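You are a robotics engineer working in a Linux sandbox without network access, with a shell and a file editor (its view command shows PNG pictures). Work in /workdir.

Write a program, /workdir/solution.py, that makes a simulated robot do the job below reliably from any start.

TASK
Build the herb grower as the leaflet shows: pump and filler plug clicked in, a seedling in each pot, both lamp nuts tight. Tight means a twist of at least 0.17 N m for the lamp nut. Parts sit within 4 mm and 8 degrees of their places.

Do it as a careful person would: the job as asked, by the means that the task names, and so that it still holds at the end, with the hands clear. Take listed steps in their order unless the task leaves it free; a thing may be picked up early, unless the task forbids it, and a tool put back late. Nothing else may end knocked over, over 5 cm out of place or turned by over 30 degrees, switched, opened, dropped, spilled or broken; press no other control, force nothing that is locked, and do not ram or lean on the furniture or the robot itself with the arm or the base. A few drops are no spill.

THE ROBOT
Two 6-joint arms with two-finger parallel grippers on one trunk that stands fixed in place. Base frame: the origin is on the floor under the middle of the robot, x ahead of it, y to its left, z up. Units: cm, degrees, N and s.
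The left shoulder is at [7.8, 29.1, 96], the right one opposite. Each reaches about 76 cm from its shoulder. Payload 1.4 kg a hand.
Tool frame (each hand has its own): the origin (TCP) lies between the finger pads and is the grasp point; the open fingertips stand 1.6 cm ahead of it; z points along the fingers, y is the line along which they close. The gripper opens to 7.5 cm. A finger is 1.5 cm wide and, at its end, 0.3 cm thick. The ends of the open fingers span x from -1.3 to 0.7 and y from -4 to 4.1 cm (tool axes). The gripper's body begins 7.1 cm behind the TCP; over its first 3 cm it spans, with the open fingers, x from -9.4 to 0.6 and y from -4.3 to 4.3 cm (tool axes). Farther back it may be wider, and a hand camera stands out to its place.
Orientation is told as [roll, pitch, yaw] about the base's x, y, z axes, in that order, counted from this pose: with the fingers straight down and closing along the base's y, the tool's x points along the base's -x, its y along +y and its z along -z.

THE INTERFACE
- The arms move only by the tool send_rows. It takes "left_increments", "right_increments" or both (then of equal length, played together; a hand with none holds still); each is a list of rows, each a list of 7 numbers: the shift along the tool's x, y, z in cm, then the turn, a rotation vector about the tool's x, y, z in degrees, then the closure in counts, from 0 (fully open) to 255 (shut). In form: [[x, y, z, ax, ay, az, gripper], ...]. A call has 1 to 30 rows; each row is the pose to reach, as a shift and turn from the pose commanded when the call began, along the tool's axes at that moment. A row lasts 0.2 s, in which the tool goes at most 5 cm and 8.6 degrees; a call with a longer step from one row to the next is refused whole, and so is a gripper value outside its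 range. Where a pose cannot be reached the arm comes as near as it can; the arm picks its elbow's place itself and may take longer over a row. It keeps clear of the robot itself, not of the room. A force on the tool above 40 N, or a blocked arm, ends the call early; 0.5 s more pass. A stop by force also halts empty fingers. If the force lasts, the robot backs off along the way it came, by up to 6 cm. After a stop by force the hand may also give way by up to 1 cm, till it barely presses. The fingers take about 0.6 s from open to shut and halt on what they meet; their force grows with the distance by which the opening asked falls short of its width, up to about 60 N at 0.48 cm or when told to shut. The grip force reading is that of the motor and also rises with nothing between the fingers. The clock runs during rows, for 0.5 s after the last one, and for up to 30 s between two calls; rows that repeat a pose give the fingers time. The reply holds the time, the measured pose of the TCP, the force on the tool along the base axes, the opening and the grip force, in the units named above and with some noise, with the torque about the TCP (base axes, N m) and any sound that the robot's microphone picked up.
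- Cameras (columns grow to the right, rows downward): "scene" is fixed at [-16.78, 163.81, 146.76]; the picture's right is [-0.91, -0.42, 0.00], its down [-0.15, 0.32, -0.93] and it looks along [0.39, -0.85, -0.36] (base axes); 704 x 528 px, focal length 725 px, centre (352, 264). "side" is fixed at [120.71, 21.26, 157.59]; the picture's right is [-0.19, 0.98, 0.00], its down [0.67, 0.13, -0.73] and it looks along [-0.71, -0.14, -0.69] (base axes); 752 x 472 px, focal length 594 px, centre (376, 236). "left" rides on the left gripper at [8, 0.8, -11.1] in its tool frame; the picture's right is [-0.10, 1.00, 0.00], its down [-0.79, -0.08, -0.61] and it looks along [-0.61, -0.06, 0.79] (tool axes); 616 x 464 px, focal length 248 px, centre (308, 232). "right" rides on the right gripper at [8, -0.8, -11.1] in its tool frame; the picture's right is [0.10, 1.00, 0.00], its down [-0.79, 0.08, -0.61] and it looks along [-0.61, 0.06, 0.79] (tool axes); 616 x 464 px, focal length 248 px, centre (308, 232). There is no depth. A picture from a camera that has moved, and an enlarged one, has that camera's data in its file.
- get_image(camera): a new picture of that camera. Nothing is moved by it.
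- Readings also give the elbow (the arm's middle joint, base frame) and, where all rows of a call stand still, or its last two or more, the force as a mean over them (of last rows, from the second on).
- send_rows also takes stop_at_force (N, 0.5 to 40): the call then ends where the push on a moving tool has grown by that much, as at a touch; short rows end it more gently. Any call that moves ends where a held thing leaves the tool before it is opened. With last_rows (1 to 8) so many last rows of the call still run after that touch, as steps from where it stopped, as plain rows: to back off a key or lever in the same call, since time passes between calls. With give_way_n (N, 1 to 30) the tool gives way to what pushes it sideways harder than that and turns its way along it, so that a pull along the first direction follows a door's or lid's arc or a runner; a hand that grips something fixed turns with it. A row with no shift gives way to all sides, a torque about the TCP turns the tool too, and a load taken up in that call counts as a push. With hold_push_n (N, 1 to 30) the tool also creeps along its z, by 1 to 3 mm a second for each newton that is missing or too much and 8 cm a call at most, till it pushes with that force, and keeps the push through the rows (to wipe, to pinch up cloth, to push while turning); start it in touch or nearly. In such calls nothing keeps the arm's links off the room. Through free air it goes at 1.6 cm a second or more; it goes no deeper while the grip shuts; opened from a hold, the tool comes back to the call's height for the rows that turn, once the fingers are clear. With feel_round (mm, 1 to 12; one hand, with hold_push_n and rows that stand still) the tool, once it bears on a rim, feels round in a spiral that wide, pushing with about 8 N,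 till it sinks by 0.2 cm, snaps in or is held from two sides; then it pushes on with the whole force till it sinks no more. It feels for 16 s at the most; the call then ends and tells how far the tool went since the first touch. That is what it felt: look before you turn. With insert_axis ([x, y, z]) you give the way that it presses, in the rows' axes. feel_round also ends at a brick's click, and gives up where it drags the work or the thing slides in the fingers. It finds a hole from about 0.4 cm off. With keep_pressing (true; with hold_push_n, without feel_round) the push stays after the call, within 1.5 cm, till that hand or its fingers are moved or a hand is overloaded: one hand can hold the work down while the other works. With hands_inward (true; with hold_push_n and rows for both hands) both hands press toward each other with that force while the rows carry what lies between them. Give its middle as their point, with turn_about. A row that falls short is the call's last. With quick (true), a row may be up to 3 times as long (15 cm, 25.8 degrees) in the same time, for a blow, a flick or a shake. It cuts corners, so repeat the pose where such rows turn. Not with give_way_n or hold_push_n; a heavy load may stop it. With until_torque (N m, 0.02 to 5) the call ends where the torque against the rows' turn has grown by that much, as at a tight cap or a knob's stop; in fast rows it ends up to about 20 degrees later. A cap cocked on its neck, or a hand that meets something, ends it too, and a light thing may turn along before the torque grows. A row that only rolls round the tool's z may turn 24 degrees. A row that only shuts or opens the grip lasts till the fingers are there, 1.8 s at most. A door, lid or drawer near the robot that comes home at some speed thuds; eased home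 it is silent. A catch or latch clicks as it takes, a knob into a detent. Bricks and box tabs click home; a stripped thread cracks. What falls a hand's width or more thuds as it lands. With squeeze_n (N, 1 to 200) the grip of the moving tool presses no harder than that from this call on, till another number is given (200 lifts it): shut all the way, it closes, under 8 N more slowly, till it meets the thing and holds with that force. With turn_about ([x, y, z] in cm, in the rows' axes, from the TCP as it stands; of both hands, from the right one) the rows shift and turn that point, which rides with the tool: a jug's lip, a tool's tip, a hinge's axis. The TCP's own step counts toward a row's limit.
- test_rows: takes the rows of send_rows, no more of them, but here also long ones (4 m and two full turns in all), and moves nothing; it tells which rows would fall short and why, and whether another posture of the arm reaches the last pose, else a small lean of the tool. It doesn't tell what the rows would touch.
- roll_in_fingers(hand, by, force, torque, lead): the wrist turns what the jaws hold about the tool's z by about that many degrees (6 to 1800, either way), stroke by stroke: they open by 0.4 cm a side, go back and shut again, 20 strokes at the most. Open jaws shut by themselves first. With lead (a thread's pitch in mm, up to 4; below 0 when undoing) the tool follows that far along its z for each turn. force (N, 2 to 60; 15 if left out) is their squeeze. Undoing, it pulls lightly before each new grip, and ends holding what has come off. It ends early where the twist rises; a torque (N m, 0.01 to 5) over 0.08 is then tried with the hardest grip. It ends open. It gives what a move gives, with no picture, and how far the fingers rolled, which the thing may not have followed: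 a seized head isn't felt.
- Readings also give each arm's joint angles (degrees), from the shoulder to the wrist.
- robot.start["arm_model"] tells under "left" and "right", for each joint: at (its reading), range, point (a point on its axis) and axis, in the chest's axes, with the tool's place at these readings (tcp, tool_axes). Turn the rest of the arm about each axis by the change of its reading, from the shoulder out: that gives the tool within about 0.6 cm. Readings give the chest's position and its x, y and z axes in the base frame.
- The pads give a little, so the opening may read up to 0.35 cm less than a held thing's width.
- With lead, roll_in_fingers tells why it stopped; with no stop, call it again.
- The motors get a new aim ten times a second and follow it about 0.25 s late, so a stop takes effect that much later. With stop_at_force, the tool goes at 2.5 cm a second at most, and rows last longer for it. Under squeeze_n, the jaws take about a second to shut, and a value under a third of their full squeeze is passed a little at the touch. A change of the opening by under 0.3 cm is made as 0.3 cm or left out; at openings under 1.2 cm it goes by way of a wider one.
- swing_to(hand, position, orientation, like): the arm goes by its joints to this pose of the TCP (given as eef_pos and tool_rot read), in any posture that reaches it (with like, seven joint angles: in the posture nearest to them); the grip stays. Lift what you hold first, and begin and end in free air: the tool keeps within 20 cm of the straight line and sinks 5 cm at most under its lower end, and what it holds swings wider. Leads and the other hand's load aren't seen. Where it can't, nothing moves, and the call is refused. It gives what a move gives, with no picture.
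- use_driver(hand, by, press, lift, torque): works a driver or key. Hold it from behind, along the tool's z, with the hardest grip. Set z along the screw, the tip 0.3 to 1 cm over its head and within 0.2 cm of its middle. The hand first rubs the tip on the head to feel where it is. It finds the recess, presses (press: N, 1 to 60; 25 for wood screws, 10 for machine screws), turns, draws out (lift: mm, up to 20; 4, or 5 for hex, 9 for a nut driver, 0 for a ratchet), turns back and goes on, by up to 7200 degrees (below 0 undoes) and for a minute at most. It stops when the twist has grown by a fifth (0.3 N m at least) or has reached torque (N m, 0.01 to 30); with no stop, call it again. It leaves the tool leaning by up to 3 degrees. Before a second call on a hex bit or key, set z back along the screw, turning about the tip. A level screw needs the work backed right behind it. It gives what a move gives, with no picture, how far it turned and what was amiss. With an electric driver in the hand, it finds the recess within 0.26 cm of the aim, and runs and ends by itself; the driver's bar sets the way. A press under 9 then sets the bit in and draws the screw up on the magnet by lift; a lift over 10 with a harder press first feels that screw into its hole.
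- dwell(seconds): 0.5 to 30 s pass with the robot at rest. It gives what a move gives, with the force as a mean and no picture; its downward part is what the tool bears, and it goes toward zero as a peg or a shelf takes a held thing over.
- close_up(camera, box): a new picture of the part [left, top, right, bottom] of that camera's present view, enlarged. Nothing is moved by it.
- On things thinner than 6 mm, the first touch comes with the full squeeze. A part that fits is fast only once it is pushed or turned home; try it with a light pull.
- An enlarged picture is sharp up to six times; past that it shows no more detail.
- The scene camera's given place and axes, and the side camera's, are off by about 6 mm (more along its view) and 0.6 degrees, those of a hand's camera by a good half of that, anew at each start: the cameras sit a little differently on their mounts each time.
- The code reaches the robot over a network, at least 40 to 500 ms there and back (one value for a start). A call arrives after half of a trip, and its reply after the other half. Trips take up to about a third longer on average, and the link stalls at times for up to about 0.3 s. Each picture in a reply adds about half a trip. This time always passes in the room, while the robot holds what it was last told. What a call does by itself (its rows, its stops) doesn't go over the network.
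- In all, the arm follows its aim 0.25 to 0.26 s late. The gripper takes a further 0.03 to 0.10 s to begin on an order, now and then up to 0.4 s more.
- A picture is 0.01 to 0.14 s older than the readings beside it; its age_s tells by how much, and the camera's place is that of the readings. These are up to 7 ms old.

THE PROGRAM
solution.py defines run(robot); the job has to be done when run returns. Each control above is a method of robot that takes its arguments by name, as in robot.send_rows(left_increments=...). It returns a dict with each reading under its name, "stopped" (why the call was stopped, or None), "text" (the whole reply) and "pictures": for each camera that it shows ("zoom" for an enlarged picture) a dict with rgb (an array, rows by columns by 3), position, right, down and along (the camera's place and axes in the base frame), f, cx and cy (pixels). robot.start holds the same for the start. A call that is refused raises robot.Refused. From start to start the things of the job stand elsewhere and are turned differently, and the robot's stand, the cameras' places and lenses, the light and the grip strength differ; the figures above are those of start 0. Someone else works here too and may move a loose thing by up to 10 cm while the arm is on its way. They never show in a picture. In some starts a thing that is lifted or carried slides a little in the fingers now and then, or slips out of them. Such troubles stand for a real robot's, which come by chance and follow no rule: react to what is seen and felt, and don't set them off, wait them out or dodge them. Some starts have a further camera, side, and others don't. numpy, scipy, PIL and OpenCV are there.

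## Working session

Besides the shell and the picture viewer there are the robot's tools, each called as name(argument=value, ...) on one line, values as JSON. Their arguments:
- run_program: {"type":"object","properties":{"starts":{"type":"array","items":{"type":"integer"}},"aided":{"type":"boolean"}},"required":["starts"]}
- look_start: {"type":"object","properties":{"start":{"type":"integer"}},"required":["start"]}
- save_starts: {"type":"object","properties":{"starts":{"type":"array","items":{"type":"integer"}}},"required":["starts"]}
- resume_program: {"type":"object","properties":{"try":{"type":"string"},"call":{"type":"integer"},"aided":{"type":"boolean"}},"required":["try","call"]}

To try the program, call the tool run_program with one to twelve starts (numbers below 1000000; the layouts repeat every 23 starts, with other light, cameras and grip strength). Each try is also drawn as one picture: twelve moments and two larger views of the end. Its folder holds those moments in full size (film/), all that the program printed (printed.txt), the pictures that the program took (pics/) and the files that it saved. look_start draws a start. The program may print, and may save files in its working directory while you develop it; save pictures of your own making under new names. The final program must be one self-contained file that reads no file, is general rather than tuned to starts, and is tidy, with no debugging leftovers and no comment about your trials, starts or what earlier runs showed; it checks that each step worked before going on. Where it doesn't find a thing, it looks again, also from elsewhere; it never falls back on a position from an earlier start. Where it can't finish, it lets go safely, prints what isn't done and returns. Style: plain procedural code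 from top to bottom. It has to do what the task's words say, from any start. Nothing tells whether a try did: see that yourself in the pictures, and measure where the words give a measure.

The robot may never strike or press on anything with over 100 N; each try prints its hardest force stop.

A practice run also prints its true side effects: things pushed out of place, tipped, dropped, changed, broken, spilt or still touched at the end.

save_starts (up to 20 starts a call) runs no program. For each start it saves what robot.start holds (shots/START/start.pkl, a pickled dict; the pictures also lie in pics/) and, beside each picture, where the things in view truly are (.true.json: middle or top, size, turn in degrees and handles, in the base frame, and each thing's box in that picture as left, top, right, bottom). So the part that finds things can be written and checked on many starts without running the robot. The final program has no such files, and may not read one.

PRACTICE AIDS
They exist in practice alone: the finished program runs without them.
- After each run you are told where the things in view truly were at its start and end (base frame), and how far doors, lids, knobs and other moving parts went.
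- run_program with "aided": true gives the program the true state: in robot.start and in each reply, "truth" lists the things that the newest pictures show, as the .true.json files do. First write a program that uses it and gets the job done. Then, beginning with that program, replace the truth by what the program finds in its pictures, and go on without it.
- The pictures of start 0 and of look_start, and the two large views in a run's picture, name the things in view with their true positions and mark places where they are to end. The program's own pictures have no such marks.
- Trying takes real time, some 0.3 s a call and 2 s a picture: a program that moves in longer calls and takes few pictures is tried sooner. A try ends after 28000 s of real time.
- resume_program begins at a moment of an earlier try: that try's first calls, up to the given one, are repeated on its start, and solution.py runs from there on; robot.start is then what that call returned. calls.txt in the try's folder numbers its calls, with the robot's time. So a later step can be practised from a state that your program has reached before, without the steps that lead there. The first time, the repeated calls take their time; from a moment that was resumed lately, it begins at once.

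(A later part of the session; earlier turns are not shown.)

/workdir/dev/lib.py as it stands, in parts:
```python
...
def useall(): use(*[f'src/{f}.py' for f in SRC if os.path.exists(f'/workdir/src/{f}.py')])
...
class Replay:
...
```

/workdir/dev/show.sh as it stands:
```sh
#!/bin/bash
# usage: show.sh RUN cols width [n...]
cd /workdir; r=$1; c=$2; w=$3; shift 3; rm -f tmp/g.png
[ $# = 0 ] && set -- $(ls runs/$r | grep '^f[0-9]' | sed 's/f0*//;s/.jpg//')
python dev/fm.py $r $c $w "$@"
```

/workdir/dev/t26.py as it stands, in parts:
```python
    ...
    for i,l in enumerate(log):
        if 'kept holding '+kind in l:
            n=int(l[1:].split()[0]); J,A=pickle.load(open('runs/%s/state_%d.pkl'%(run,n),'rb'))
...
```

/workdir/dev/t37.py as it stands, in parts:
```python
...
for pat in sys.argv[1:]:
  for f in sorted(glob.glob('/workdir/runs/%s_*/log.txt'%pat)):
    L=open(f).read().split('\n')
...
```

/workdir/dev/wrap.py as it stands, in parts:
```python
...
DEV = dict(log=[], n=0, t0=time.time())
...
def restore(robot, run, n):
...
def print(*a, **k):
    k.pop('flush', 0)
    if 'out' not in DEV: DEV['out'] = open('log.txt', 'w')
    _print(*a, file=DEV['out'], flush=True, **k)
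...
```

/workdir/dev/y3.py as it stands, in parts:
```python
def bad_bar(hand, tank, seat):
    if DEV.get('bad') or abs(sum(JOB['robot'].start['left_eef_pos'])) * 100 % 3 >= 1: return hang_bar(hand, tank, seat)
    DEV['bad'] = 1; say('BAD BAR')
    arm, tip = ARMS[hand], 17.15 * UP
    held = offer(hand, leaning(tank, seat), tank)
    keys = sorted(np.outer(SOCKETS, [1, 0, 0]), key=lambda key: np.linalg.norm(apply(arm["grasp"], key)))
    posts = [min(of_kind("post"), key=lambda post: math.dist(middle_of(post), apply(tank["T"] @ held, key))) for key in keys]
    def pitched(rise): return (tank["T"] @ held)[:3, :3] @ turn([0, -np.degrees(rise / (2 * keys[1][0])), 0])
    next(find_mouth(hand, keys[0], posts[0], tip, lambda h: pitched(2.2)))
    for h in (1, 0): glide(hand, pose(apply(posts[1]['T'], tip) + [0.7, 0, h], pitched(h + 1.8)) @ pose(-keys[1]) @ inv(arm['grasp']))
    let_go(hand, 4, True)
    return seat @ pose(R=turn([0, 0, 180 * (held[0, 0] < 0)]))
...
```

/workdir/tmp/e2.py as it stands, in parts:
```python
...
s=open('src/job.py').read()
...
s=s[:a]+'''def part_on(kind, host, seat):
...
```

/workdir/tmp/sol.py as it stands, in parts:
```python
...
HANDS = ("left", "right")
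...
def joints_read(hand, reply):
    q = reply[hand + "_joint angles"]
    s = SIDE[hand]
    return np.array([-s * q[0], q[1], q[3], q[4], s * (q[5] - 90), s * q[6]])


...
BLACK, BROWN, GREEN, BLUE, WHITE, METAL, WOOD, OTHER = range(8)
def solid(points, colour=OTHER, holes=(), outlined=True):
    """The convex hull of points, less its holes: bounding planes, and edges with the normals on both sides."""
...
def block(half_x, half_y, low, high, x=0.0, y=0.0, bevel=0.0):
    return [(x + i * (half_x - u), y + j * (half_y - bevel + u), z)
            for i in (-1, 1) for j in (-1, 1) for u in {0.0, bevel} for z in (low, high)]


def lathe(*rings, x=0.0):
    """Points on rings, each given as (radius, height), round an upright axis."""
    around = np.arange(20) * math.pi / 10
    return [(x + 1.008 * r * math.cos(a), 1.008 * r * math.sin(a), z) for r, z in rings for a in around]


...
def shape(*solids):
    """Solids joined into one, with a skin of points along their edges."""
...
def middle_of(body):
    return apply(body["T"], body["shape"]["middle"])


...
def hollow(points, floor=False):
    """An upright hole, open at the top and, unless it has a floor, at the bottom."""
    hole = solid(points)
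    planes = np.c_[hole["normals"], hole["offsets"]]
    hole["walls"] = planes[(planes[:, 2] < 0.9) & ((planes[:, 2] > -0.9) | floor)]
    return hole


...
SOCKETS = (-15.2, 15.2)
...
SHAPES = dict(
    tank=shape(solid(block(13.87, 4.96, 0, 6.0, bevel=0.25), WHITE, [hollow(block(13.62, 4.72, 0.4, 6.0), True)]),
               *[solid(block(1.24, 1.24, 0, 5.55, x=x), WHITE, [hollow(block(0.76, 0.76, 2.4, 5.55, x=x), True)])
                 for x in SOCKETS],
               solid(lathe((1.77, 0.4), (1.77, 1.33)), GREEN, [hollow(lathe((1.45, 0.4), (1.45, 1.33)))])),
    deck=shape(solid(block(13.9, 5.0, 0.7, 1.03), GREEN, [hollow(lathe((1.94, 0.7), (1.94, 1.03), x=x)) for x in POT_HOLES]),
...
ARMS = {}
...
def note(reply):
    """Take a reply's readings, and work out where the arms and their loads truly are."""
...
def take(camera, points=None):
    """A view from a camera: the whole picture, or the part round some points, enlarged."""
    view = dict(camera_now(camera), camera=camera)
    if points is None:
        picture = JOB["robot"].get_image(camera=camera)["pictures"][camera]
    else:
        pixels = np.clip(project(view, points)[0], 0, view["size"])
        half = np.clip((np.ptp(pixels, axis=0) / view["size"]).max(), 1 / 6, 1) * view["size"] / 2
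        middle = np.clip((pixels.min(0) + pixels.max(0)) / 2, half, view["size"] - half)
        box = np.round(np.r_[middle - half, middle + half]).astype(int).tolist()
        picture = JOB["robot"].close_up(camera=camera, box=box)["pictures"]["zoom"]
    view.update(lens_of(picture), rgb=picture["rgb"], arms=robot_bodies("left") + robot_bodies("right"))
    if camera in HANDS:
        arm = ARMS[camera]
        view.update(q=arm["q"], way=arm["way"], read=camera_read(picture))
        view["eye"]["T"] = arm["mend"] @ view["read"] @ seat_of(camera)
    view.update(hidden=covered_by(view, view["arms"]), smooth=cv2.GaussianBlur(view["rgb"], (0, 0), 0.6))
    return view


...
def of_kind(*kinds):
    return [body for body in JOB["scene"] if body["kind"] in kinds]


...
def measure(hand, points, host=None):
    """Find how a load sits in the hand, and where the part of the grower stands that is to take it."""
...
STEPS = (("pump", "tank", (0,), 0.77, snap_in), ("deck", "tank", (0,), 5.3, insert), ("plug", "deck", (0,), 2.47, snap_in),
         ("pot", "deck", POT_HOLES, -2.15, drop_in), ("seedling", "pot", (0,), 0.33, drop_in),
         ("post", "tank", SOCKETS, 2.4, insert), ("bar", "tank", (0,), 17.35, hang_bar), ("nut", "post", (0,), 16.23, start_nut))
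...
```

View /workdir/tmp/g.png

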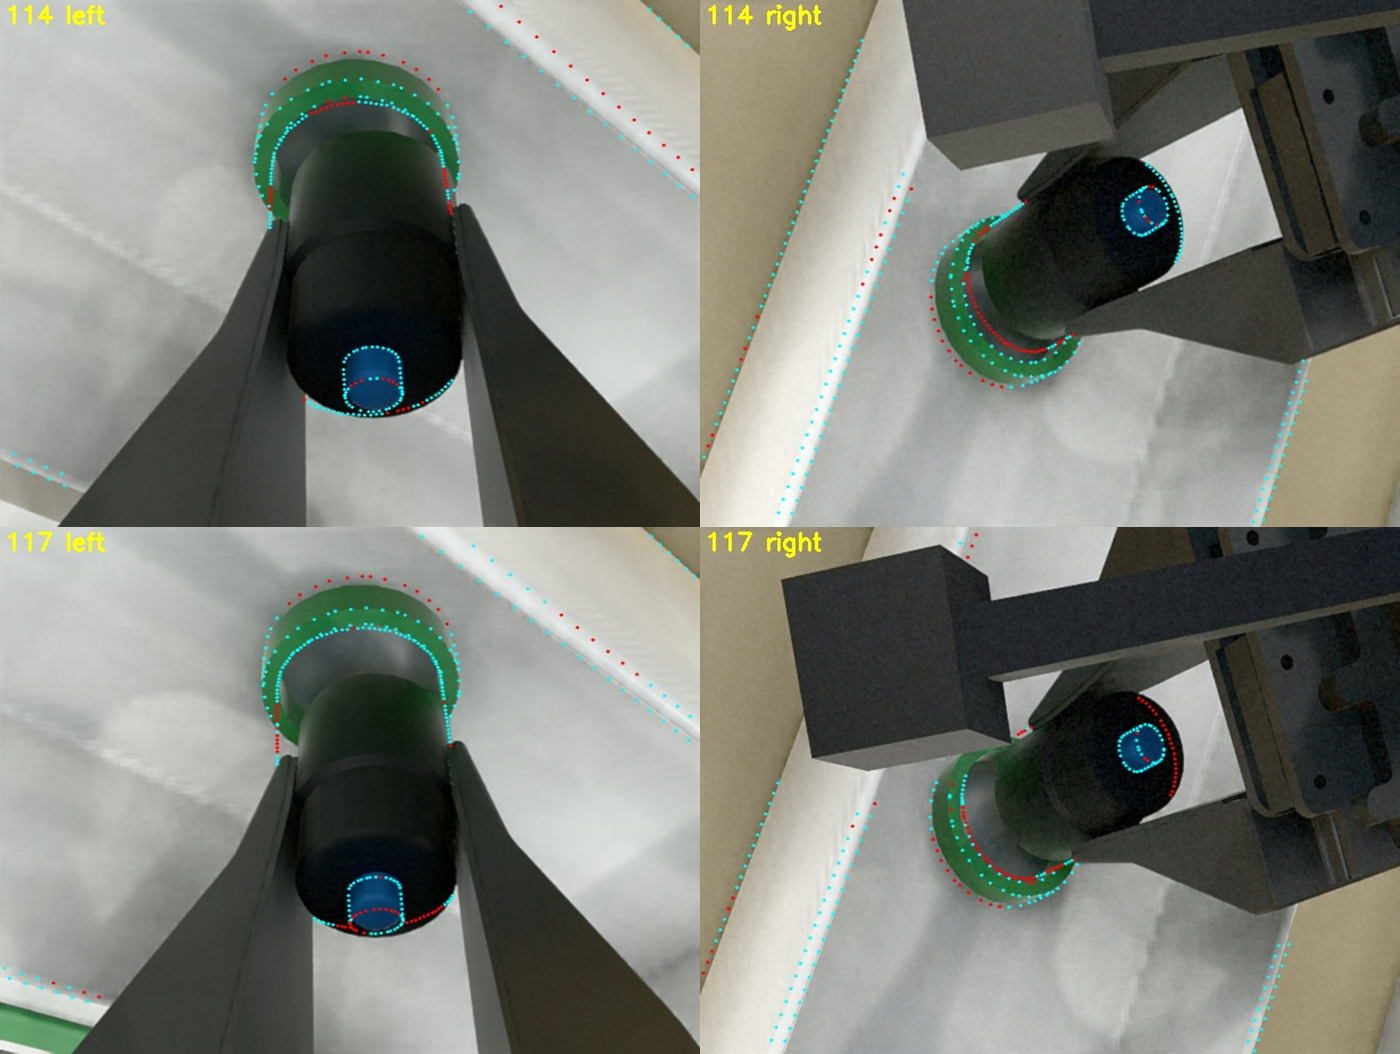

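```bash
cd /workdir && cat src/parts.py; sed -n 1,125p src/geo.py; dev/show.sh 050_start41 2 700 109 79
```

```text
# ---------------------------------------------------------------- the kit

SOCKETS = (-15.2, 15.2)
POT_HOLES = (-10.6, -5.2, 5.2, 10.6)

SHAPES = dict(
    tank=shape(solid(block(13.87, 4.96, 0, 6.0, bevel=0.25), WHITE, [hollow(block(13.62, 4.72, 0.4, 6.0), True)]),
               *[solid(block(1.24, 1.24, 0, 5.55, x=x), WHITE, [hollow(block(0.76, 0.76, 2.4, 5.55, x=x), True)])
                 for x in SOCKETS],
               solid(lathe((1.77, 0.4), (1.77, 1.33)), GREEN, [hollow(lathe((1.45, 0.4), (1.45, 1.33)))])),
    deck=shape(solid(block(13.9, 5.0, 0.7, 1.03), GREEN, [hollow(lathe((1.94, 0.7), (1.94, 1.03), x=x)) for x in POT_HOLES]),
               solid(block(13.4, 4.5, 0, 0.7), GREEN, [hollow(block(13.2, 4.3, 0, 0.7))]),
               solid(lathe((1.49, 1.03), (1.49, 3.07)), GREEN, [hollow(lathe((1.0, 1.03), (1.0, 3.07)))])),
    bar=shape(solid(block(16.8, 1.9, 0, 1.28), WHITE, [hollow(lathe((0.41, 0), (0.41, 1.28), x=x)) for x in SOCKETS]),
              solid(block(10.95, 0.78, 1.28, 1.55), GREEN)),
    post=shape(solid(block(0.69, 0.69, 0, 14.95, bevel=0.06), METAL), solid(lathe((0.29, 14.95), (0.29, 17.0), (0.17, 17.15)), METAL)),
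    pot=shape(solid(lathe((1.35, 0), (1.83, 3.18)), BLACK, [hollow(lathe((1.2, 0.3), (1.65, 3.18)), True)]),
              solid(lathe((2.29, 3.18), (2.29, 4.28)), BLACK, [hollow(lathe((1.7, 3.18), (1.7, 4.28)))])),
    pump=shape(solid(lathe((1.39, 0), (1.39, 2.4)), BLACK), solid(lathe((1.22, 2.4), (1.22, 3.95)), BLACK),
               solid(lathe((0.38, 3.95), (0.38, 4.47)), BLUE)),
    seedling=shape(solid(lathe((0.95, 0), (1.47, 2.8), (1.49, 4.8)), BROWN), solid(block(0.1, 0.1, 4.8, 6.7), GREEN, (), False)),
    plug=shape(solid(lathe((0.88, 0), (0.88, 0.6)), BLUE), solid(lathe((1.45, 0.6), (1.45, 1.8)), BLUE)),
    nut=shape(solid(lathe((1.19, 0), (1.24, 0.15), (1.24, 1.05), (1.19, 1.2)), GREEN, [hollow(lathe((0.32, 0), (0.32, 1.2)))])))

COUNTS = dict(tank=1, deck=1, bar=1, post=2, pot=4, pump=1, seedling=4, plug=1, nut=2)

# The tilts at which each part can rest, and the height over the table at which it is looked for.
RESTS = dict(tank=(0,), deck=(0,), bar=(0,), post=(90,), pot=(0, 75, 180), pump=(0, 92), seedling=(0, 80),
             plug=(0, 45, 90, 180), nut=(0, 90))
HEIGHTS = dict(tank=6.3, deck=1.9, bar=2.0, post=2.4, pot=2.8, pump=1.9, seedling=2.0, plug=1.6, nut=1.2)


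# ---------------------------------------------------------------- shapes made of convex solids

BLACK, BROWN, GREEN, BLUE, WHITE, METAL, WOOD, OTHER = range(8)


def solid(points, colour=OTHER, holes=(), outlined=True):
    """The convex hull of points, less its holes: bounding planes, and edges with the normals on both sides."""
    points = np.asarray(points, float)
    hull = ConvexHull(points)
    edges = []
    for i, others in enumerate(hull.neighbors):
        for corner, j in enumerate(others):
            if i < j and hull.equations[i, :3] @ hull.equations[j, :3] < 0.99999:
                a, b = points[np.delete(hull.simplices[i], corner)]
                edges.append([a, b, hull.equations[i, :3], hull.equations[j, :3]])
    planes = np.unique(np.round(hull.equations, 6) + 0.0, axis=0)
    frame = np.array(edges)
    for hole in holes:
        for a, b, _, _ in hole["edges"]:
            depth = planes[:, :3] @ ((a + b) / 2) + planes[:, 3]
            if depth.max() > -1e-3:
                edges.append([a, b, planes[depth.argmax(), :3], np.zeros(3)])
    middle = (points.min(0) + points.max(0)) / 2
    return dict(points=points, normals=planes[:, :3], offsets=planes[:, 3], frame=frame, colour=colour, holes=holes,
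                edges=np.array(edges)[:len(edges) * outlined], middle=middle,
                radius=np.linalg.norm(points - middle, axis=1).max())


def block(half_x, half_y, low, high, x=0.0, y=0.0, bevel=0.0):
    return [(x + i * (half_x - u), y + j * (half_y - bevel + u), z)
            for i in (-1, 1) for j in (-1, 1) for u in {0.0, bevel} for z in (low, high)]


def lathe(*rings, x=0.0):
    """Points on rings, each given as (radius, height), round an upright axis."""
    around = np.arange(20) * math.pi / 10
    return [(x + 1.008 * r * math.cos(a), 1.008 * r * math.sin(a), z) for r, z in rings for a in around]


def along_edges(a, b, spacing):
    """Evenly spread points on the segments from a to b, and the segment that each lies on."""
    ends = np.cumsum(np.linalg.norm(b - a, axis=1) / spacing)
    starts = np.r_[0, ends[:-1]]
    marks = np.arange(0.5, ends[-1])
    which = np.searchsorted(ends, marks)
    share = (marks - starts[which]) / (ends - starts)[which]
    return a[which] + (b - a)[which] * share[:, None], which


def shape(*solids):
    """Solids joined into one, with a skin of points along their edges."""
    points, frame, edges = [np.vstack([s[name] for s in solids]) for name in ("points", "frame", "edges")]
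    middle = (points.min(0) + points.max(0)) / 2
    radius = np.linalg.norm(points - middle, axis=1).max()
    spacing = 0.35 + radius / 20
    skin = np.vstack([points, along_edges(frame[:, 0], frame[:, 1], spacing)[0]])
    skin = skin[np.unique(np.round(1.5 * skin / spacing), axis=0, return_index=True)[1]]
    return dict(solids=solids, points=points, edges=edges, skin=skin, middle=middle, radius=radius)


def middle_of(body):
    return apply(body["T"], body["shape"]["middle"])


def ray_span(part, origin, rays, grow=0.0):
    """Where rays enter and leave a convex solid."""
    slope = rays @ part["normals"].T
    slope[slope == 0] = 1e-9
    t = (grow - part["normals"] @ origin - part["offsets"]) / slope
    return np.where(slope < 0, t, -np.inf).max(1), np.where(slope > 0, t, np.inf).min(1)


def rays_near(part, origin, rays):
    to = part["middle"] - origin
    room = to @ to - part["radius"] ** 2
    return np.arange(len(rays)) if room < 0 else np.flatnonzero(rays @ to > math.sqrt(room))


def cast(origin, rays, bodies):
    """For unit rays from one point: the distance to the first body met, that body's index and its colour there."""
    depth, who, colour = np.full(len(rays), 1e4), np.full(len(rays), -1), np.full(len(rays), OTHER)
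    for index, body in enumerate(bodies):
        R = body["T"][:3, :3]
        eye, local = (origin - body["T"][:3, 3]) @ R, rays @ R
        near = rays_near(body["shape"], eye, local)
        for part in body["shape"]["solids"] if len(near) else ():
            k = near[rays_near(part, eye, local[near])]
            if not len(k):
                continue
            enter, leave = ray_span(part, eye, local[k])
            for hole in part["holes"]:
                first, last = ray_span(hole, eye, local[k], 0.002)
                enter = np.where((first <= enter) & (enter < last), last, enter)
            hit = (enter < leave) & (enter > 0) & (enter < depth[k])
            depth[k[hit]], who[k[hit]], colour[k[hit]] = enter[hit], index, part["colour"]
    return depth, who, colour


def clearances(points, bodies, most=3.0):
    """Each point's distance to the nearest body, negative inside one, told up to `most`."""
    room = np.full(len(points), float(most))
    middle = (points.min(0) + points.max(0)) / 2
    spread = np.linalg.norm(points.max(0) - middle)
    for body in bodies:
        if math.dist(middle_of(body), middle) > spread + body["shape"]["radius"] + most:
            continue
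        local = (points - body["T"][:3, 3]) @ body["T"][:3, :3]
        for part in body["shape"]["solids"]:
            k = np.flatnonzero(((local - part["middle"]) ** 2).sum(1) < (part["radius"] + most) ** 2)
            if len(k):
                outside = (local[k] @ part["normals"].T + part["offsets"]).max(1)
                for hole in part["holes"]:
                    outside = np.maximum(outside, -(local[k] @ hole["walls"][:, :3].T + hole["walls"][:, 3]).max(1))
                room[k] = np.minimum(room[k], outside)
    return room


def hollow(points, floor=False):
    """An upright hole, open at the top and, unless it has a floor, at the bottom."""
    hole = solid(points)
    planes = np.c_[hole["normals"], hole["offsets"]]
    hole["walls"] = planes[(planes[:, 2] < 0.9) & ((planes[:, 2] > -0.9) | floor)]
    return hole
```

View /workdir/tmp/g.png

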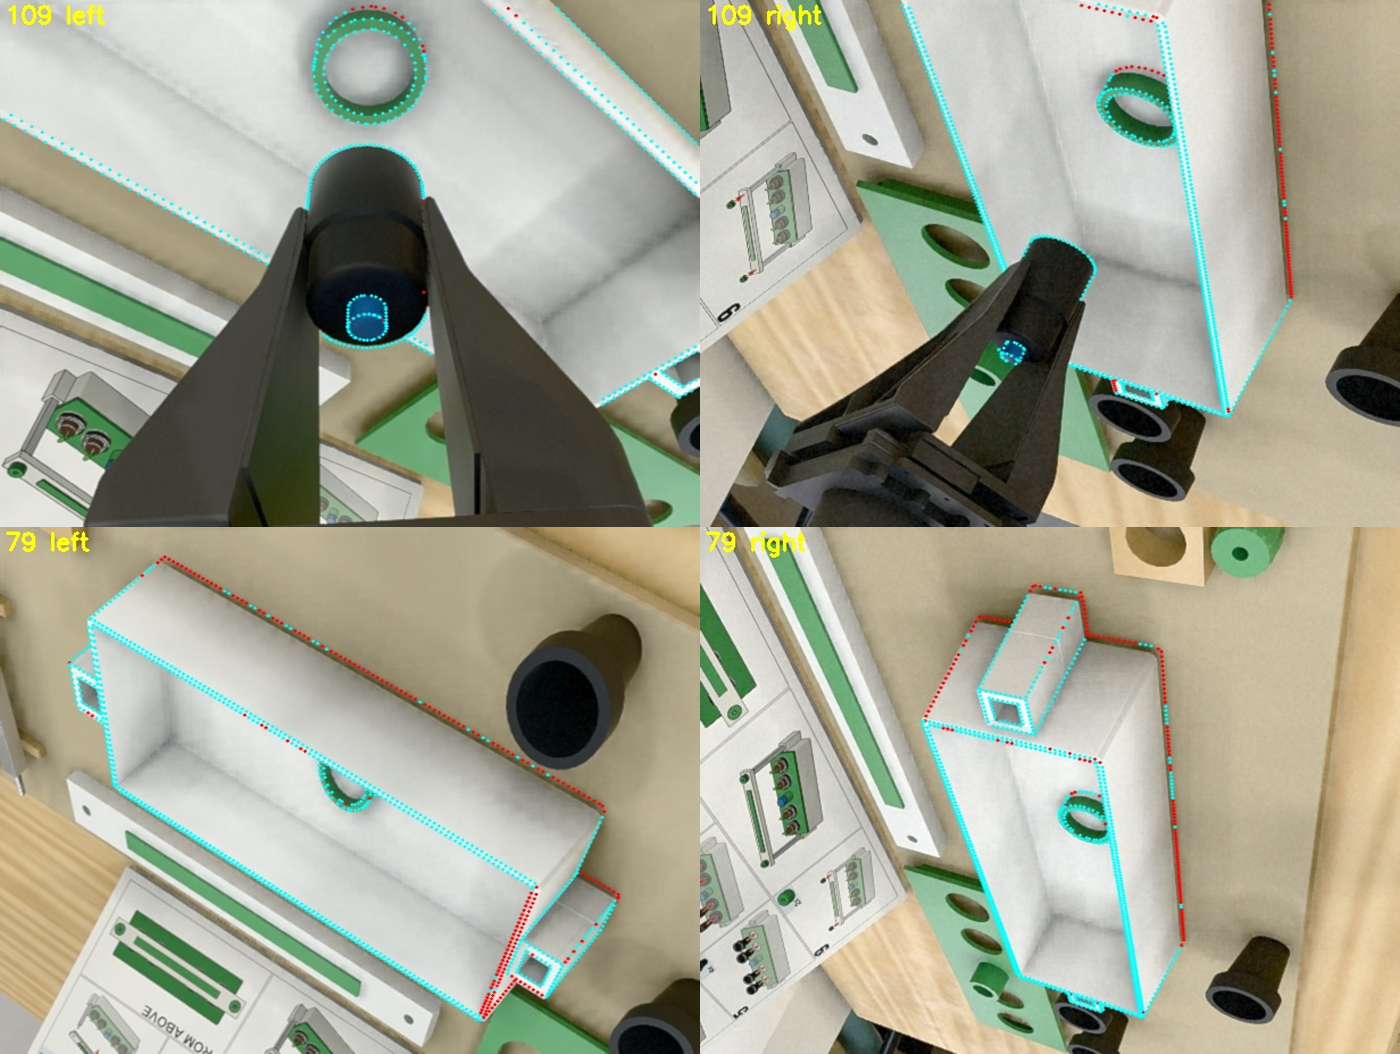

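```bash
cd /workdir && ls dev; cat dev/lib.py; cat dev/wrap.py; ls runs/050_start41 | head -30; ls runs/050_start41/pics | head
```

```text
barreach.py
build.sh
design.py
dims.py
dims2.py
e1.py
e2.py
e3.py
e4.py
e5.py
expbase.py
fitj.py
fm.py
free.py
gt.py
lib.py
mock.py
mont.py
pba.py
pba2.py
pba3.py
pm.py
rep.sh
s1.py
s2.py
s3.py
sfm.py
shapes0.py
show.sh
sub.py
survey.py
t1.py
t10.py
t11.py
t12.py
t13.py
t14.py
t15.py
t16.py
t17.py
t18.py
t19.py
t2.py
t20.py
t21.py
t22.py
t23.py
t24.py
t25.py
t26.py
t27.py
t28.py
t29.py
t3.py
t30.py
t31.py
t32.py
t33.py
t34.py
t35.py
t36.py
t37.py
t4.py
t5.py
t6.py
t7.py
t8.py
t9.py
tcal.py
track.py
truths.py
tsweep.py
wrap.py
x1.py
x2.py
x3.py
y1.py
y2.py
y3.py
import sys,json,glob,pickle,os
sys.path.insert(0,'/workdir/src'); sys.path.insert(0,'/workdir/dev')
from kin import *
from mont import mont
np.set_printoptions(precision=2,suppress=True,linewidth=200)
def load(run):
    run=glob.glob(f'/workdir/runs/{run:03d}_*')[0] if isinstance(run,int) else run
    L=pickle.load(open(run+'/log.pkl','rb'))
    fs=[f for f in sorted(glob.glob(run+'/pics/*.png')) if not os.path.basename(f).startswith('000')]
    P=[l for l in L if l['pics']]
    assert len(fs)==len(P),(len(fs),len(P))
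    out=[]
    for f,l in zip(fs,P):
        p=dict(list(l['pics'].values())[0]); p['file']=f; p['cam']=l['kw']['camera']; p['read']=l['read']; p['truth']=l['truth']; p['n']=l['n'];p['cmd']=l['cmd']
        p['C']=pose(p['position'],Rotation.from_matrix(np.array([p['right'],p['down'],p['along']]).T).as_matrix())
        out.append(p)
    return L,out
def proj(p,X,C=None):
    c=apply(inv(p['C'] if C is None else C),X)
    return np.stack([p['f']*c[...,0]/c[...,2]+p['cx']-0.5,p['f']*c[...,1]/c[...,2]+p['cy']-0.5],-1)
def rectify(p,T,ur,vr,s=20,C=None,gamma=1,grid=1,im=None):
    u,v=np.meshgrid(np.arange(ur[0],ur[1],1/s),np.arange(vr[0],vr[1],1/s))
    uv=proj(p,apply(T,np.stack([u,v,u*0],-1)),C).astype(np.float32)
    if im is None: im=cv2.imread(p['file'])
    o=cv2.remap(im,uv[...,0],uv[...,1],cv2.INTER_CUBIC)
    o=(255*(o/255.)**gamma).astype(np.uint8)
    g=o.copy()
    if grid:
      for a in np.arange(np.ceil(ur[0]/grid)*grid,ur[1],grid):
        x=int(round((a-ur[0])*s)); cv2.line(g,(x,0),(x,9999),(0,0,255) if abs(a)<1e-6 else (255,255,0),1); cv2.putText(o,'%g'%a,(x+1,10),0,0.33,(0,0,255),1)
      for a in np.arange(np.ceil(vr[0]/grid)*grid,vr[1],grid):
        y=int(round((a-vr[0])*s)); cv2.line(g,(0,y),(9999,y),(0,0,255) if abs(a)<1e-6 else (255,255,0),1); cv2.putText(o,'%g'%a,(1,y-1),0,0.33,(0,0,255),1)
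    return cv2.addWeighted(o,0.72,g,0.28,0)
def use(*fs):
    import __main__
    for f in fs: exec(compile(open('/workdir/'+f).read(),f,'exec'),__main__.__dict__)
def toview(p,eye=None):
    return dict(lab=cv2.cvtColor(cv2.GaussianBlur(cv2.imread(p['file']),(0,0),0.7),cv2.COLOR_BGR2Lab),f=p['f'],centre=np.array([p['cx'],p['cy']])-0.5,eye=eye or dict(T=p['C'].copy(),doubt=(1,1)),arms=[],p=p)
def draw(view,lines,s=1,project=None):
    import __main__
    im=cv2.resize(cv2.cvtColor(view['lab'],cv2.COLOR_Lab2BGR),None,fx=s,fy=s,interpolation=cv2.INTER_CUBIC)
    for l in lines:
        if l['view'] is view:
            px=(__main__.project(view,apply(l['body']['T'],l['local']))[0]+0.5)*s-0.5
            for q,g in zip(px,l.get('good',np.ones(len(px)))): cv2.circle(im,(int(q[0]*16),int(q[1]*16)),10,(255,255,0) if g else (0,0,255),-1,cv2.LINE_AA,4)
    return im
import time
SRC=['kin','geo','hand','parts','arms','see','fit','calib','survey','ground','find','plan','skills','seat','job']
def useall(): use(*[f'src/{f}.py' for f in SRC if os.path.exists(f'/workdir/src/{f}.py')])
def calls(run):
    if os.path.exists(run+'/log.pkl'): return pickle.load(open(run+'/log.pkl','rb'))
    f=open(run+'/calls.pkl','rb'); L=[]
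    try:
        while 1: L.append(pickle.load(f))
    except Exception: return L[0],L[1:]
class Done(Exception): pass
class Replay:
    class Refused(Exception): pass
    def __init__(s,run):
        s.run=run; s.start,s.log=calls(run); s.i=0; s.k=0
        s.fs=[f for f in sorted(glob.glob(run+'/pics/*.png')) if not os.path.basename(f).startswith('000_')]
    def __getattr__(s,name):
        def f(**kw):
            if s.i>=len(s.log): raise Done('end of log')
            n,k,r=s.log[s.i]; s.i+=1
            if n!=name or k.get('camera')!=kw.get('camera'): raise Done(f'diverged at {s.i}: {n} vs {name}')
            r=dict(r,pictures={c:dict(p) for c,p in r['pictures'].items()})
            for p in r['pictures'].values(): p['rgb']=cv2.imread(s.fs[s.k])[...,::-1].copy(); s.k+=1
            return r
        return f
def loadcal(s):
    import __main__ as m
    V,F,X,J,A,truth=pickle.load(open(f'/workdir/tmp/cal{s}.pkl','rb')); m.JOB.clear(); m.JOB.update(J); m.ARMS.update(A)
    B=m.robot_bodies('left')+m.robot_bodies('right')
    for v in V+F: v['arms']=[dict(b,T=T) for b,T in zip(B,v['arms'])]
    return V,F,X,truth

def overlay(view,bodies,scene=None,s=1):
    import __main__ as m
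    im=cv2.resize(view['rgb'][...,::-1].copy(),None,fx=s,fy=s,interpolation=cv2.INTER_CUBIC)
    for b in bodies:
        l=m.outline(b,view,scene or bodies)
        if l:
            for q in (l['pixels']+0.5)*s-0.5: cv2.circle(im,(int(q[0]*16),int(q[1]*16)),10,(255,255,0),-1,cv2.LINE_AA,4)
    return im
NAMES={'grower tank':'tank','pot deck':'deck','grow pot':'pot','seedling plug':'seedling','lamp post':'post','lamp bar':'bar','water pump':'pump','filler plug':'plug','lamp nut':'nut'}
def tcentre(b):
    return apply(b['T'],[0,0,3.35] if b['kind']=='seedling' else b['shape']['middle'])
def compare(scene,truth):
    tank=[b for b in scene if b['kind']=='tank'][0]; tt=[t for t in truth if t['name']=='grower tank'][0]
    off=np.array(tt['centre'])-tcentre(tank); pairs=[]
    for t in truth:
        c=[b for b in scene if b['kind']==NAMES.get(t['name'])]
        b=min(c,key=lambda b:np.linalg.norm(tcentre(b)+off-t['centre'])) if c else None
        if b is None or np.linalg.norm(tcentre(b)+off-t['centre'])>3: print('  MISSING',t['name'],t['centre'],t['tilt']); continue
        tilt=angle(b['T'][:3,2],UP)
        if abs(tilt-t['tilt'])>12: print('  TILT',t['name'],t['centre'],t['tilt'],round(tilt))
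        pairs.append((b,t))
    return pairs

import pickle, time, sys, os, traceback
np.set_printoptions(precision=2, suppress=True, linewidth=200)
DEV = dict(log=[], n=0, t0=time.time())
def _strip(r):
    return {**{k: v for k, v in r.items() if k != 'arm_model'}, 'pictures': {c: {k: v for k, v in p.items() if k != 'rgb'} for c, p in r['pictures'].items()}}
class _Proxy:
    def __init__(s, robot): s.r = robot; s.start = robot.start; s.Refused = robot.Refused
    def __getattr__(s, name):
        def f(**kw):
            try: r = getattr(s.r, name)(**kw)
            except s.Refused as e:
                print('REFUSED', name, e); raise
            DEV['n'] += 1; pickle.dump((name, kw, _strip(r)), DEV['log']); DEV['log'].flush()
            if r.get('truth'): DEV['truth'] = r['truth']
            if r.get('stopped'): print('    STOP', r['stopped'])
            extra = [l for l in r['text'].split('\n') if not l.startswith(('stopped', 'time', 'left_', 'right_', 'chest', 'taken', 'left joints', 'right joints', 'truth'))]
            if any(extra) and name == 'send_rows': print('    #%d' % DEV['n'], ' | '.join(extra)[:260])
            return r
        return f
def say(*a): print('[%d %.0fs]' % (DEV['n'], JOB['reply']['time']), *[round(float(x), 2) if isinstance(x, float) else x for x in a], flush=True)
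def keep(tag=''):
    if not DEV.get('replay'): pickle.dump(({k: v for k, v in JOB.items() if k not in ('robot', 'reply', 'views')}, ARMS), open('state_%d.pkl' % DEV['n'], 'wb'))
    say('kept', tag)
def restore(robot, run, n):
    import glob
    J, A = pickle.load(open('/workdir/runs/%s/state_%d.pkl' % (run, n), 'rb'))
    JOB.clear(); JOB.update(J, robot=robot); ARMS.update(A); note(robot.start); DEV['n'] = n; JOB.setdefault('grace', 0.4); JOB.setdefault('tries', dict.fromkeys(HANDS, 0)); JOB['lost'] = {k: v for k, v in JOB['lost'].items() if isinstance(v, dict)}
    for b in of_kind(*COUNTS): b['shape'] = SHAPES[b['kind']]
    for l in JOB['lenses'].values(): l['gain'] = np.float32(l['gain'])
    for b in of_kind('tank', 'pump', 'plug', 'nut'):
        if b.get('done') or b['kind'] == 'tank': b['fast'] = True
    for a in ARMS.values(): a.setdefault('aim', a['T']); a.setdefault('lead', np.zeros(6))
def shot(views, lines, tag=''):
    ims = []
    for v in views:
        im = np.uint8(255 * np.clip((v['smooth'] * v['gain'])[..., ::-1] / 255, 0, 1) ** 0.7).copy()
        for l in lines:
            if l['view'] is v:
                for q, g in zip(project(v, apply(l['body']['T'], l['local']))[0], l['off'] < 2): cv2.circle(im, (int(q[0] * 16), int(q[1] * 16)), 14, (255, 255, 0) if g else (0, 0, 255), -1, cv2.LINE_AA, 4)
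        im = cv2.resize(im, (616, 464)); cv2.putText(im, '%d %s %s' % (DEV['n'], v['camera'], tag), (4, 20), 0, 0.7, (0, 255, 255), 2); ims.append(im)
    if ims: cv2.imwrite('f%04d.jpg' % DEV['n'], np.hstack(ims))
NAMES = {'grower tank': 'tank', 'pot deck': 'deck', 'grow pot': 'pot', 'seedling plug': 'seedling', 'lamp post': 'post', 'lamp bar': 'bar', 'water pump': 'pump', 'filler plug': 'plug', 'lamp nut': 'nut'}
def dump_route(hand, goal):
    pickle.dump(({k: v for k, v in JOB.items() if k not in ('robot', 'reply')}, ARMS, hand, goal), open('route_%d.pkl' % DEV['n'], 'wb'))
def resumed(robot):
    if 'RESUME' in globals(): restore(robot, *RESUME); globals().update(begin=lambda r: 0, get_to_know=lambda: 0)
def final_truth():
    if DEV.get('truth'):
        for c in HANDS:
            take(c)
            for t in DEV['truth']: DEV.setdefault('all', {})[t['name'], tuple(t['centre'])] = t
        T = [t for t in DEV['all'].values() if t['name'] == 'grower tank'][0]; F = inv(pose(np.array(T['centre']) - 3 * UP, turn(T['yaw'] * UP)))
        print('FINAL', *['%s %s %s |' % (NAMES.get(t['name']), apply(F, t['centre']).round(1), t['tilt']) for k, t in sorted(DEV['all'].items())])
def truly(b, truth=None):
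    c = middle_of(b); L = [t for t in truth or DEV.get('truth') or [] if NAMES.get(t['name']) == b['kind']]
    if not L: return ''
    t = min(L, key=lambda t: np.linalg.norm(c - t['centre']))
    return 'err %s tilt %.1f/%s' % (c - t['centre'], angle(b['T'][:3, 2], UP), t['tilt'])
_print = print
def print(*a, **k):
    k.pop('flush', 0)
    if 'out' not in DEV: DEV['out'] = open('log.txt', 'w')
    _print(*a, file=DEV['out'], flush=True, **k)
_run = run
def run(robot):
    DEV.update(log=open('calls.pkl', 'wb'), n=0, t0=time.time(), truth=robot.start.get('truth'))
    pickle.dump(robot.start, DEV['log'])
    try: _run(_Proxy(robot))
    except Exception: print(traceback.format_exc()); _print(traceback.format_exc()[-700:])
    finally:
        _print('real %.0f s, cpu %.0f s, %d MB' % (time.time() - DEV['t0'], time.process_time(), __import__('resource').getrusage(0).ru_maxrss / 1024))
calls.pkl
calls.txt
f0079.jpg
f0082.jpg
f0092.jpg
f0097.jpg
f0100.jpg
f0109.jpg
f0114.jpg
f0117.jpg
f0120.jpg
f0133.jpg
f0136.jpg
f0139.jpg
f0150.jpg
f0152.jpg
f0155.jpg
f0166.jpg
f0170.jpg
f0178.jpg
f0180.jpg
f0183.jpg
f0192.jpg
f0196.jpg
f0201.jpg
f0212.jpg
f0214.jpg
f0217.jpg
f0226.jpg
f0234.jpg
000_left.json
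000_left.png
000_right.json
000_right.png
000_scene.json
000_scene.png
000_side.json
000_side.png
002_left.json
002_left.png
```

```bash
cd /workdir && cp -r src tmp/src_bak6 && cat > dev/t38.py <<'E'
# replay the measures made while a kind is held: t38.py KIND run...
from lib import *
import re
useall()
exec(open('/workdir/dev/wrap.py').read().split('_print = print')[0])
say=lambda *a: OUT.append(' '.join(map(str,a))); shot0=shot; shot=lambda *a: 0
if os.environ.get('PRE'): exec(open(os.environ['PRE']).read())
kind=sys.argv[1]
for run in sys.argv[2:]:
    run=os.path.basename(run); R=Replay('/workdir/runs/'+run); log=open(R.run+'/log.txt').read().split('\n')
    ks=np.cumsum([0]+[len(r['pictures']) for _,_,r in R.log])
    for i,l in enumerate(log):
        if 'kept holding '+kind not in l: continue
        n=int(l[1:].split()[0]); R.start=R.log[n-1][2]; restore(R,run,n)
        hand=[h for h in HANDS if ARMS[h]['load']][0]
        for l2 in log[i+1:]:
            if 'kept STEP' in l2: break
            if 'slip?' not in l2: continue
            m=int(l2[1:].split()[0]); j=m-1
            while R.log[j][0]=='close_up': j-=1
            for jj in range(n,j+1):
                if 'left_eef_pos' in R.log[jj][2]:
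                    for h in HANDS: ARMS[h]['way']=np.clip(ARMS[h]['way']+(joints_read(h,R.log[jj][2])-ARMS[h]['q'])/0.4,-1,1)
                    note(R.log[jj][2])
            n=j+1; DEV['truth']=R.log[m-1][2].get('truth'); DEV['n']=m
            R.i=j+1; R.k=ks[j+1]
            views=[take(R.log[k][1]['camera'],np.zeros((2,3))) for k in range(j+1,m)]
            look=lambda *a: views
            hk=[s[1] for s in STEPS if s[0]==kind][0]
            if kind=='bar' and '| post' in log[log.index(l2)+1]: hk='post'
            host=min(of_kind(hk),key=lambda b:math.dist(middle_of(b),ARMS[hand]['T'][:3,3]))
            OUT=[]
            try: measure(hand,None,host)
            except Trouble as t: OUT.append(str(t))
            print(run[4:],m,re.sub(r'(\d\.\d\d)\d+(e-\d+)?',r'\1\2',' '.join(OUT))[:230])
E
export OMP_NUM_THREADS=1; python dev/t38.py pump runs/050_start{41,23,36,22,24,26} > tmp/a.txt &
cat > tmp/pre1.py <<'E'
SHAPES['tank']=shape(solid(block(13.87, 4.96, 0, 6.0, bevel=0.25), WHITE, [hollow(block(13.62, 4.72, 0.7, 6.0), True)]),
               *[solid(block(1.24, 1.24, 0, 5.55, x=x), WHITE, [hollow(block(0.76, 0.76, 2.4, 5.55, x=x), True)])
                 for x in SOCKETS],
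               solid(lathe((1.77, 0.7), (1.77, 1.33)), GREEN, [hollow(lathe((1.45, 0.7), (1.45, 1.33)))]), solid(lathe((1.45, 0.7), (1.45, 0.72)), OTHER, (), False))
E
PRE=tmp/pre1.py python dev/t38.py pump runs/050_start{41,23,36,22,24,26} > tmp/b.txt; wait; cat tmp/a.txt; echo; cat tmp/b.txt
```

```text
start41 109   slip? held 0.89 best 0.00 (0.0, 0.0)   refit pump n193 m0.96 w0.94 err [ 0.03  0.09 -0.17] tilt 0.4/0 | tank n970 m0.89 w0.90 err [ 0.01  0.03 -0.15] tilt 0.0/0 |
start41 114   slip? held 0.52 best 0.67 (0.87, 8.45)   refit pump n305 m0.74 w0.78 err [-0.32 -0.47  0.14] tilt 8.1/0 | tank n308 m0.82 w0.81 err [-0.02 -0.07 -0.13] tilt 0.0/0 |
start41 117   slip? held 0.44 best 0.62 (0.55, 7.49)   refit pump n292 m0.67 w0.64 err [-0.53 -0.71  0.17] tilt 8.6/7 | tank n262 m0.85 w0.89 err [ 0.02 -0.04 -0.13] tilt 0.0/0 |
start41 120   slip? held 0.41 best 0.48 (1.00, 10.33)   refit pump n257 m0.59 w0.36 err [-0.19 -0.26 -0.13] tilt 9.5/14 | tank n329 m0.87 w0.87 err [-0.01 -0.05 -0.1 ] tilt 0.0/0 |
start41 133   slip? held 0.47 best 0.61 (0.41, 5.26)   refit pump n293 m0.71 w0.74 err [-0.3  -0.42 -0.05] tilt 4.3/6 | tank n254 m0.85 w0.87 err [-0.05 -0.05 -0.09] tilt 0.0/0 |
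start41 136   slip? held 0.43 best 0.53 (0.61, 6.49)   refit pump n279 m0.65 w0.42 err [-0.05 -0.19 -0.13] tilt 4.9/8 | tank n268 m0.80 w0.87 err [-0.03 -0.06 -0.08] tilt 0.0/0 |
start41 139   slip? held 0.52 best 0.71 (0.22, 4.09)   refit pump n223 m0.86 w0.70 err [-0.06 -0.   -0.12] tilt 18.2/18 | tank n357 m0.87 w0.90 err [-0.02 -0.03 -0.08] tilt 0.0/0 |
start23 107   slip? held 0.86 best 0.00 (0.0, 3.41e-06)   refit pump n198 m0.95 w0.94 err [ 0.    0.14 -0.02] tilt 1.2/0 | tank n994 m0.89 w0.92 err [ 0.01  0.14 -0.03] tilt 0.0/0 |
start23 112   slip? held 0.45 best 0.51 (0.77, 6.63)   refit pump n320 m0.63 w0.75 err [-0.32 -0.43  0.33] tilt 7.2/1 | tank n314 m0.82 w0.81 err [ 0.01 -0.04 -0.02] tilt 0.0/0 |
start23 115   slip? held 0.60 best 0.62 (0.18, 7.08)   refit pump n304 m0.61 w0.74 err [-0.31 -0.44  0.17] tilt 1.9/6 | tank n266 m0.80 w0.80 err [ 0.02  0.03 -0.01] tilt 0.0/0 |
start23 118   slip? held 0.39 best 0.53 (0.79, 13.54)   refit pump n315 m0.51 w0.52 err [-0.54 -0.65  0.23] tilt 8.4/11 | tank n289 m0.77 w0.78 err [0.01 0.06 0.  ] tilt 0.0/0 |
start36 126   slip? held 0.79 best 0.79 (0.15, 1.19)   refit pump n193 m0.95 w0.88 err [ 0.11  0.07 -0.  ] tilt 0.5/0 | tank n983 m0.82 w0.81 err [ 0.05  0.05 -0.02] tilt 0.0/0 |
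start36 131   slip? held 0.73 best 0.72 (0.19, 3.88)   refit pump n292 m0.79 w0.76 err [-0.    0.01  0.03] tilt 2.4/1 | tank n291 m0.77 w0.74 err [ 0.06  0.07 -0.01] tilt 0.0/0 |
start36 134   slip? held 0.62 best 0.68 (0.33, 6.58)   refit pump n284 m0.72 w0.47 err [-0.02  0.02 -0.06] tilt 1.2/2 | tank n296 m0.69 w0.72 err [ 0.03  0.03 -0.  ] tilt 0.0/0 |
start36 137   slip? held 0.67 best 0.70 (0.24, 2.11)   refit pump n285 m0.73 w0.59 err [-0.05  0.01 -0.07] tilt 5.7/6 | tank n285 m0.73 w0.71 err [0.03 0.02 0.01] tilt 0.0/0 |
start22 124   slip? held 0.86 best 0.00 (0.0, 0.0)   refit pump n182 m0.97 w0.96 err [ 0.04 -0.08 -0.11] tilt 0.8/0 | tank n1038 m0.86 w0.83 err [ 0.01 -0.08 -0.09] tilt 0.0/0 |
start22 129   slip? held 0.85 best 0.00 (0.12, 0.57)   refit pump n209 m0.93 w0.81 err [-0.   -0.08 -0.19] tilt 1.6/1 | tank n350 m0.64 w0.69 err [-0.01 -0.09 -0.1 ] tilt 0.0/0 |
start24 127   slip? held 0.70 best 0.71 (0.34, 2.79)   refit pump n202 m0.95 w0.92 err [-0.07 -0.17  0.01] tilt 0.4/0 | tank n963 m0.88 w0.86 err [-0.1  -0.13  0.02] tilt 0.0/0 |
start24 132   slip? held 0.68 best 0.70 (0.37, 0.22)   refit pump n222 m0.79 w0.73 err [-0.07 -0.17 -0.16] tilt 0.3/0 | tank n311 m0.86 w0.82 err [-0.14 -0.17 -0.02] tilt 0.0/0 |
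start26 124   slip? held 0.69 best 0.70 (0.23, 0.93)   refit pump n175 m0.77 w0.79 err [ 0.08  0.03 -0.05] tilt 0.7/0 | tank n926 m0.86 w0.88 err [-0.   -0.03 -0.11] tilt 0.0/0 |
start26 129   slip? held 0.71 best 0.72 (0.04, 1.19)   refit pump n208 m0.73 w0.66 err [ 0.01  0.05 -0.09] tilt 2.4/2 | tank n469 m0.68 w0.74 err [ 0.01 -0.01 -0.09] tilt 0.0/0 |

start41 109   slip? held 0.89 best 0.00 (0.0, 0.0)   refit pump n193 m0.96 w0.95 err [ 0.02  0.08 -0.16] tilt 0.4/0 | tank n966 m0.90 w0.90 err [ 0.01  0.01 -0.15] tilt 0.0/0 |
start41 114   slip? held 0.52 best 0.68 (0.91, 7.27)   refit pump n304 m0.76 w0.82 err [-0.34 -0.52  0.2 ] tilt 7.3/0 | tank n303 m0.90 w0.83 err [-0.03 -0.11 -0.13] tilt 0.0/0 |
start41 117   slip? held 0.49 best 0.63 (0.63, 9.58)   refit pump n289 m0.66 w0.69 err [-0.56 -0.75  0.24] tilt 9.3/7 | tank n256 m0.91 w0.88 err [-0.   -0.05 -0.12] tilt 0.0/0 |
start41 120   slip? held 0.41 best 0.50 (0.54, 8.17)   refit pump n304 m0.49 w0.49 err [-0.78 -0.96  0.2 ] tilt 10.1/14 | tank n307 m0.94 w0.91 err [-0.03 -0.06 -0.09] tilt 0.0/0 |
start41 133   slip? held 0.23 best 0.63 (1.16, 13.53)   refit pump n285 m0.73 w0.76 err [-0.32 -0.47 -0.01] tilt 4.7/6 | tank n259 m0.87 w0.81 err [-0.09 -0.11 -0.08] tilt 0.0/0 |
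start41 136   slip? held 0.43 best 0.58 (0.78, 8.15)   refit pump n275 m0.72 w0.48 err [-0.03 -0.15 -0.14] tilt 6.1/8 | tank n267 m0.91 w0.88 err [-0.05 -0.09 -0.07] tilt 0.0/0 |
start41 139   slip? held 0.55 best 0.74 (0.18, 3.26)   refit pump n223 m0.91 w0.87 err [-0.05  0.   -0.12] tilt 18.2/18 | tank n353 m0.92 w0.90 err [-0.04 -0.05 -0.07] tilt 0.0/0 |
start23 107   slip? held 0.86 best 0.00 (0.0, 3.41e-06)   refit pump n200 m0.96 w0.93 err [ 0.    0.14 -0.03] tilt 1.2/0 | tank n994 m0.91 w0.92 err [ 0.01  0.13 -0.03] tilt 0.0/0 |
start23 112   slip? held 0.46 best 0.53 (0.61, 8.73)   refit pump n332 m0.50 w0.55 err [-0.2  -0.33  0.09] tilt 8.7/1 | tank n308 m0.87 w0.78 err [-0.01 -0.07 -0.02] tilt 0.0/0 |
start23 115   slip? held 0.53 best 0.59 (0.31, 4.19)   refit pump n306 m0.75 w0.73 err [-0.31 -0.4   0.01] tilt 5.7/6 | tank n265 m0.91 w0.79 err [-0.02  0.   -0.  ] tilt 0.0/0 |
start23 118   slip? held 0.41 best 0.60 (1.13, 12.19)   refit pump n272 m0.84 w0.74 err [ 0.12  0.08 -0.19] tilt 10.3/11 | tank n306 m0.88 w0.84 err [0.   0.01 0.01] tilt 0.0/0 |
start36 126   slip? held 0.79 best 0.79 (0.15, 1.17)   refit pump n195 m0.94 w0.89 err [ 0.1   0.06 -0.  ] tilt 0.5/0 | tank n981 m0.84 w0.81 err [ 0.05  0.03 -0.02] tilt 0.0/0 |
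start36 131   slip? held 0.71 best 0.73 (0.20, 3.97)   refit pump n291 m0.78 w0.81 err [-0.   -0.    0.02] tilt 2.7/1 | tank n290 m0.84 w0.73 err [ 0.02  0.05 -0.01] tilt 0.0/0 |
start36 134   slip? held 0.55 best 0.67 (0.37, 8.11)   refit pump n297 m0.70 w0.81 err [-0.07 -0.08 -0.14] tilt 5.2/2 | tank n288 m0.81 w0.73 err [ 0.    0.01 -0.  ] tilt 0.0/0 |
start36 137   slip? held 0.54 best 0.75 (0.48, 6.49)   refit pump n287 m0.85 w0.77 err [ 0.04  0.11 -0.21] tilt 5.3/6 | tank n279 m0.90 w0.81 err [-0.01  0.    0.01] tilt 0.0/0 |
start22 124   slip? held 0.86 best 0.00 (0.0, 0.0)   refit pump n184 m0.97 w0.95 err [ 0.04 -0.08 -0.1 ] tilt 0.8/0 | tank n1046 m0.87 w0.84 err [ 0.01 -0.07 -0.09] tilt 0.0/0 |
start22 129   slip? held 0.85 best 0.00 (0.12, 0.58)   refit pump n210 m0.92 w0.90 err [-0.01 -0.07 -0.17] tilt 1.6/1 | tank n349 m0.68 w0.69 err [-0.02 -0.08 -0.11] tilt 0.0/0 |
start24 127   slip? held 0.69 best 0.70 (0.34, 2.68)   refit pump n201 m0.96 w0.93 err [-0.07 -0.17  0.01] tilt 0.5/0 | tank n961 m0.89 w0.86 err [-0.1  -0.14  0.02] tilt 0.0/0 |
start24 132   slip? held 0.71 best 0.76 (0.37, 0.43)   refit pump n231 m0.83 w0.80 err [-0.08 -0.21 -0.12] tilt 0.3/0 | tank n309 m0.92 w0.89 err [-0.14 -0.21 -0.02] tilt 0.0/0 |
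start26 124   slip? held 0.69 best 0.70 (0.23, 0.86)   refit pump n176 m0.78 w0.81 err [ 0.08  0.03 -0.05] tilt 0.7/0 | tank n927 m0.87 w0.89 err [ 0.   -0.03 -0.11] tilt 0.0/0 |
start26 129   slip? held 0.74 best 0.71 (0.03, 2.04)   refit pump n204 m0.78 w0.82 err [ 0.02  0.05 -0.09] tilt 2.3/2 | tank n473 m0.70 w0.76 err [ 0.01 -0.01 -0.09] tilt 0.0/0 |
```

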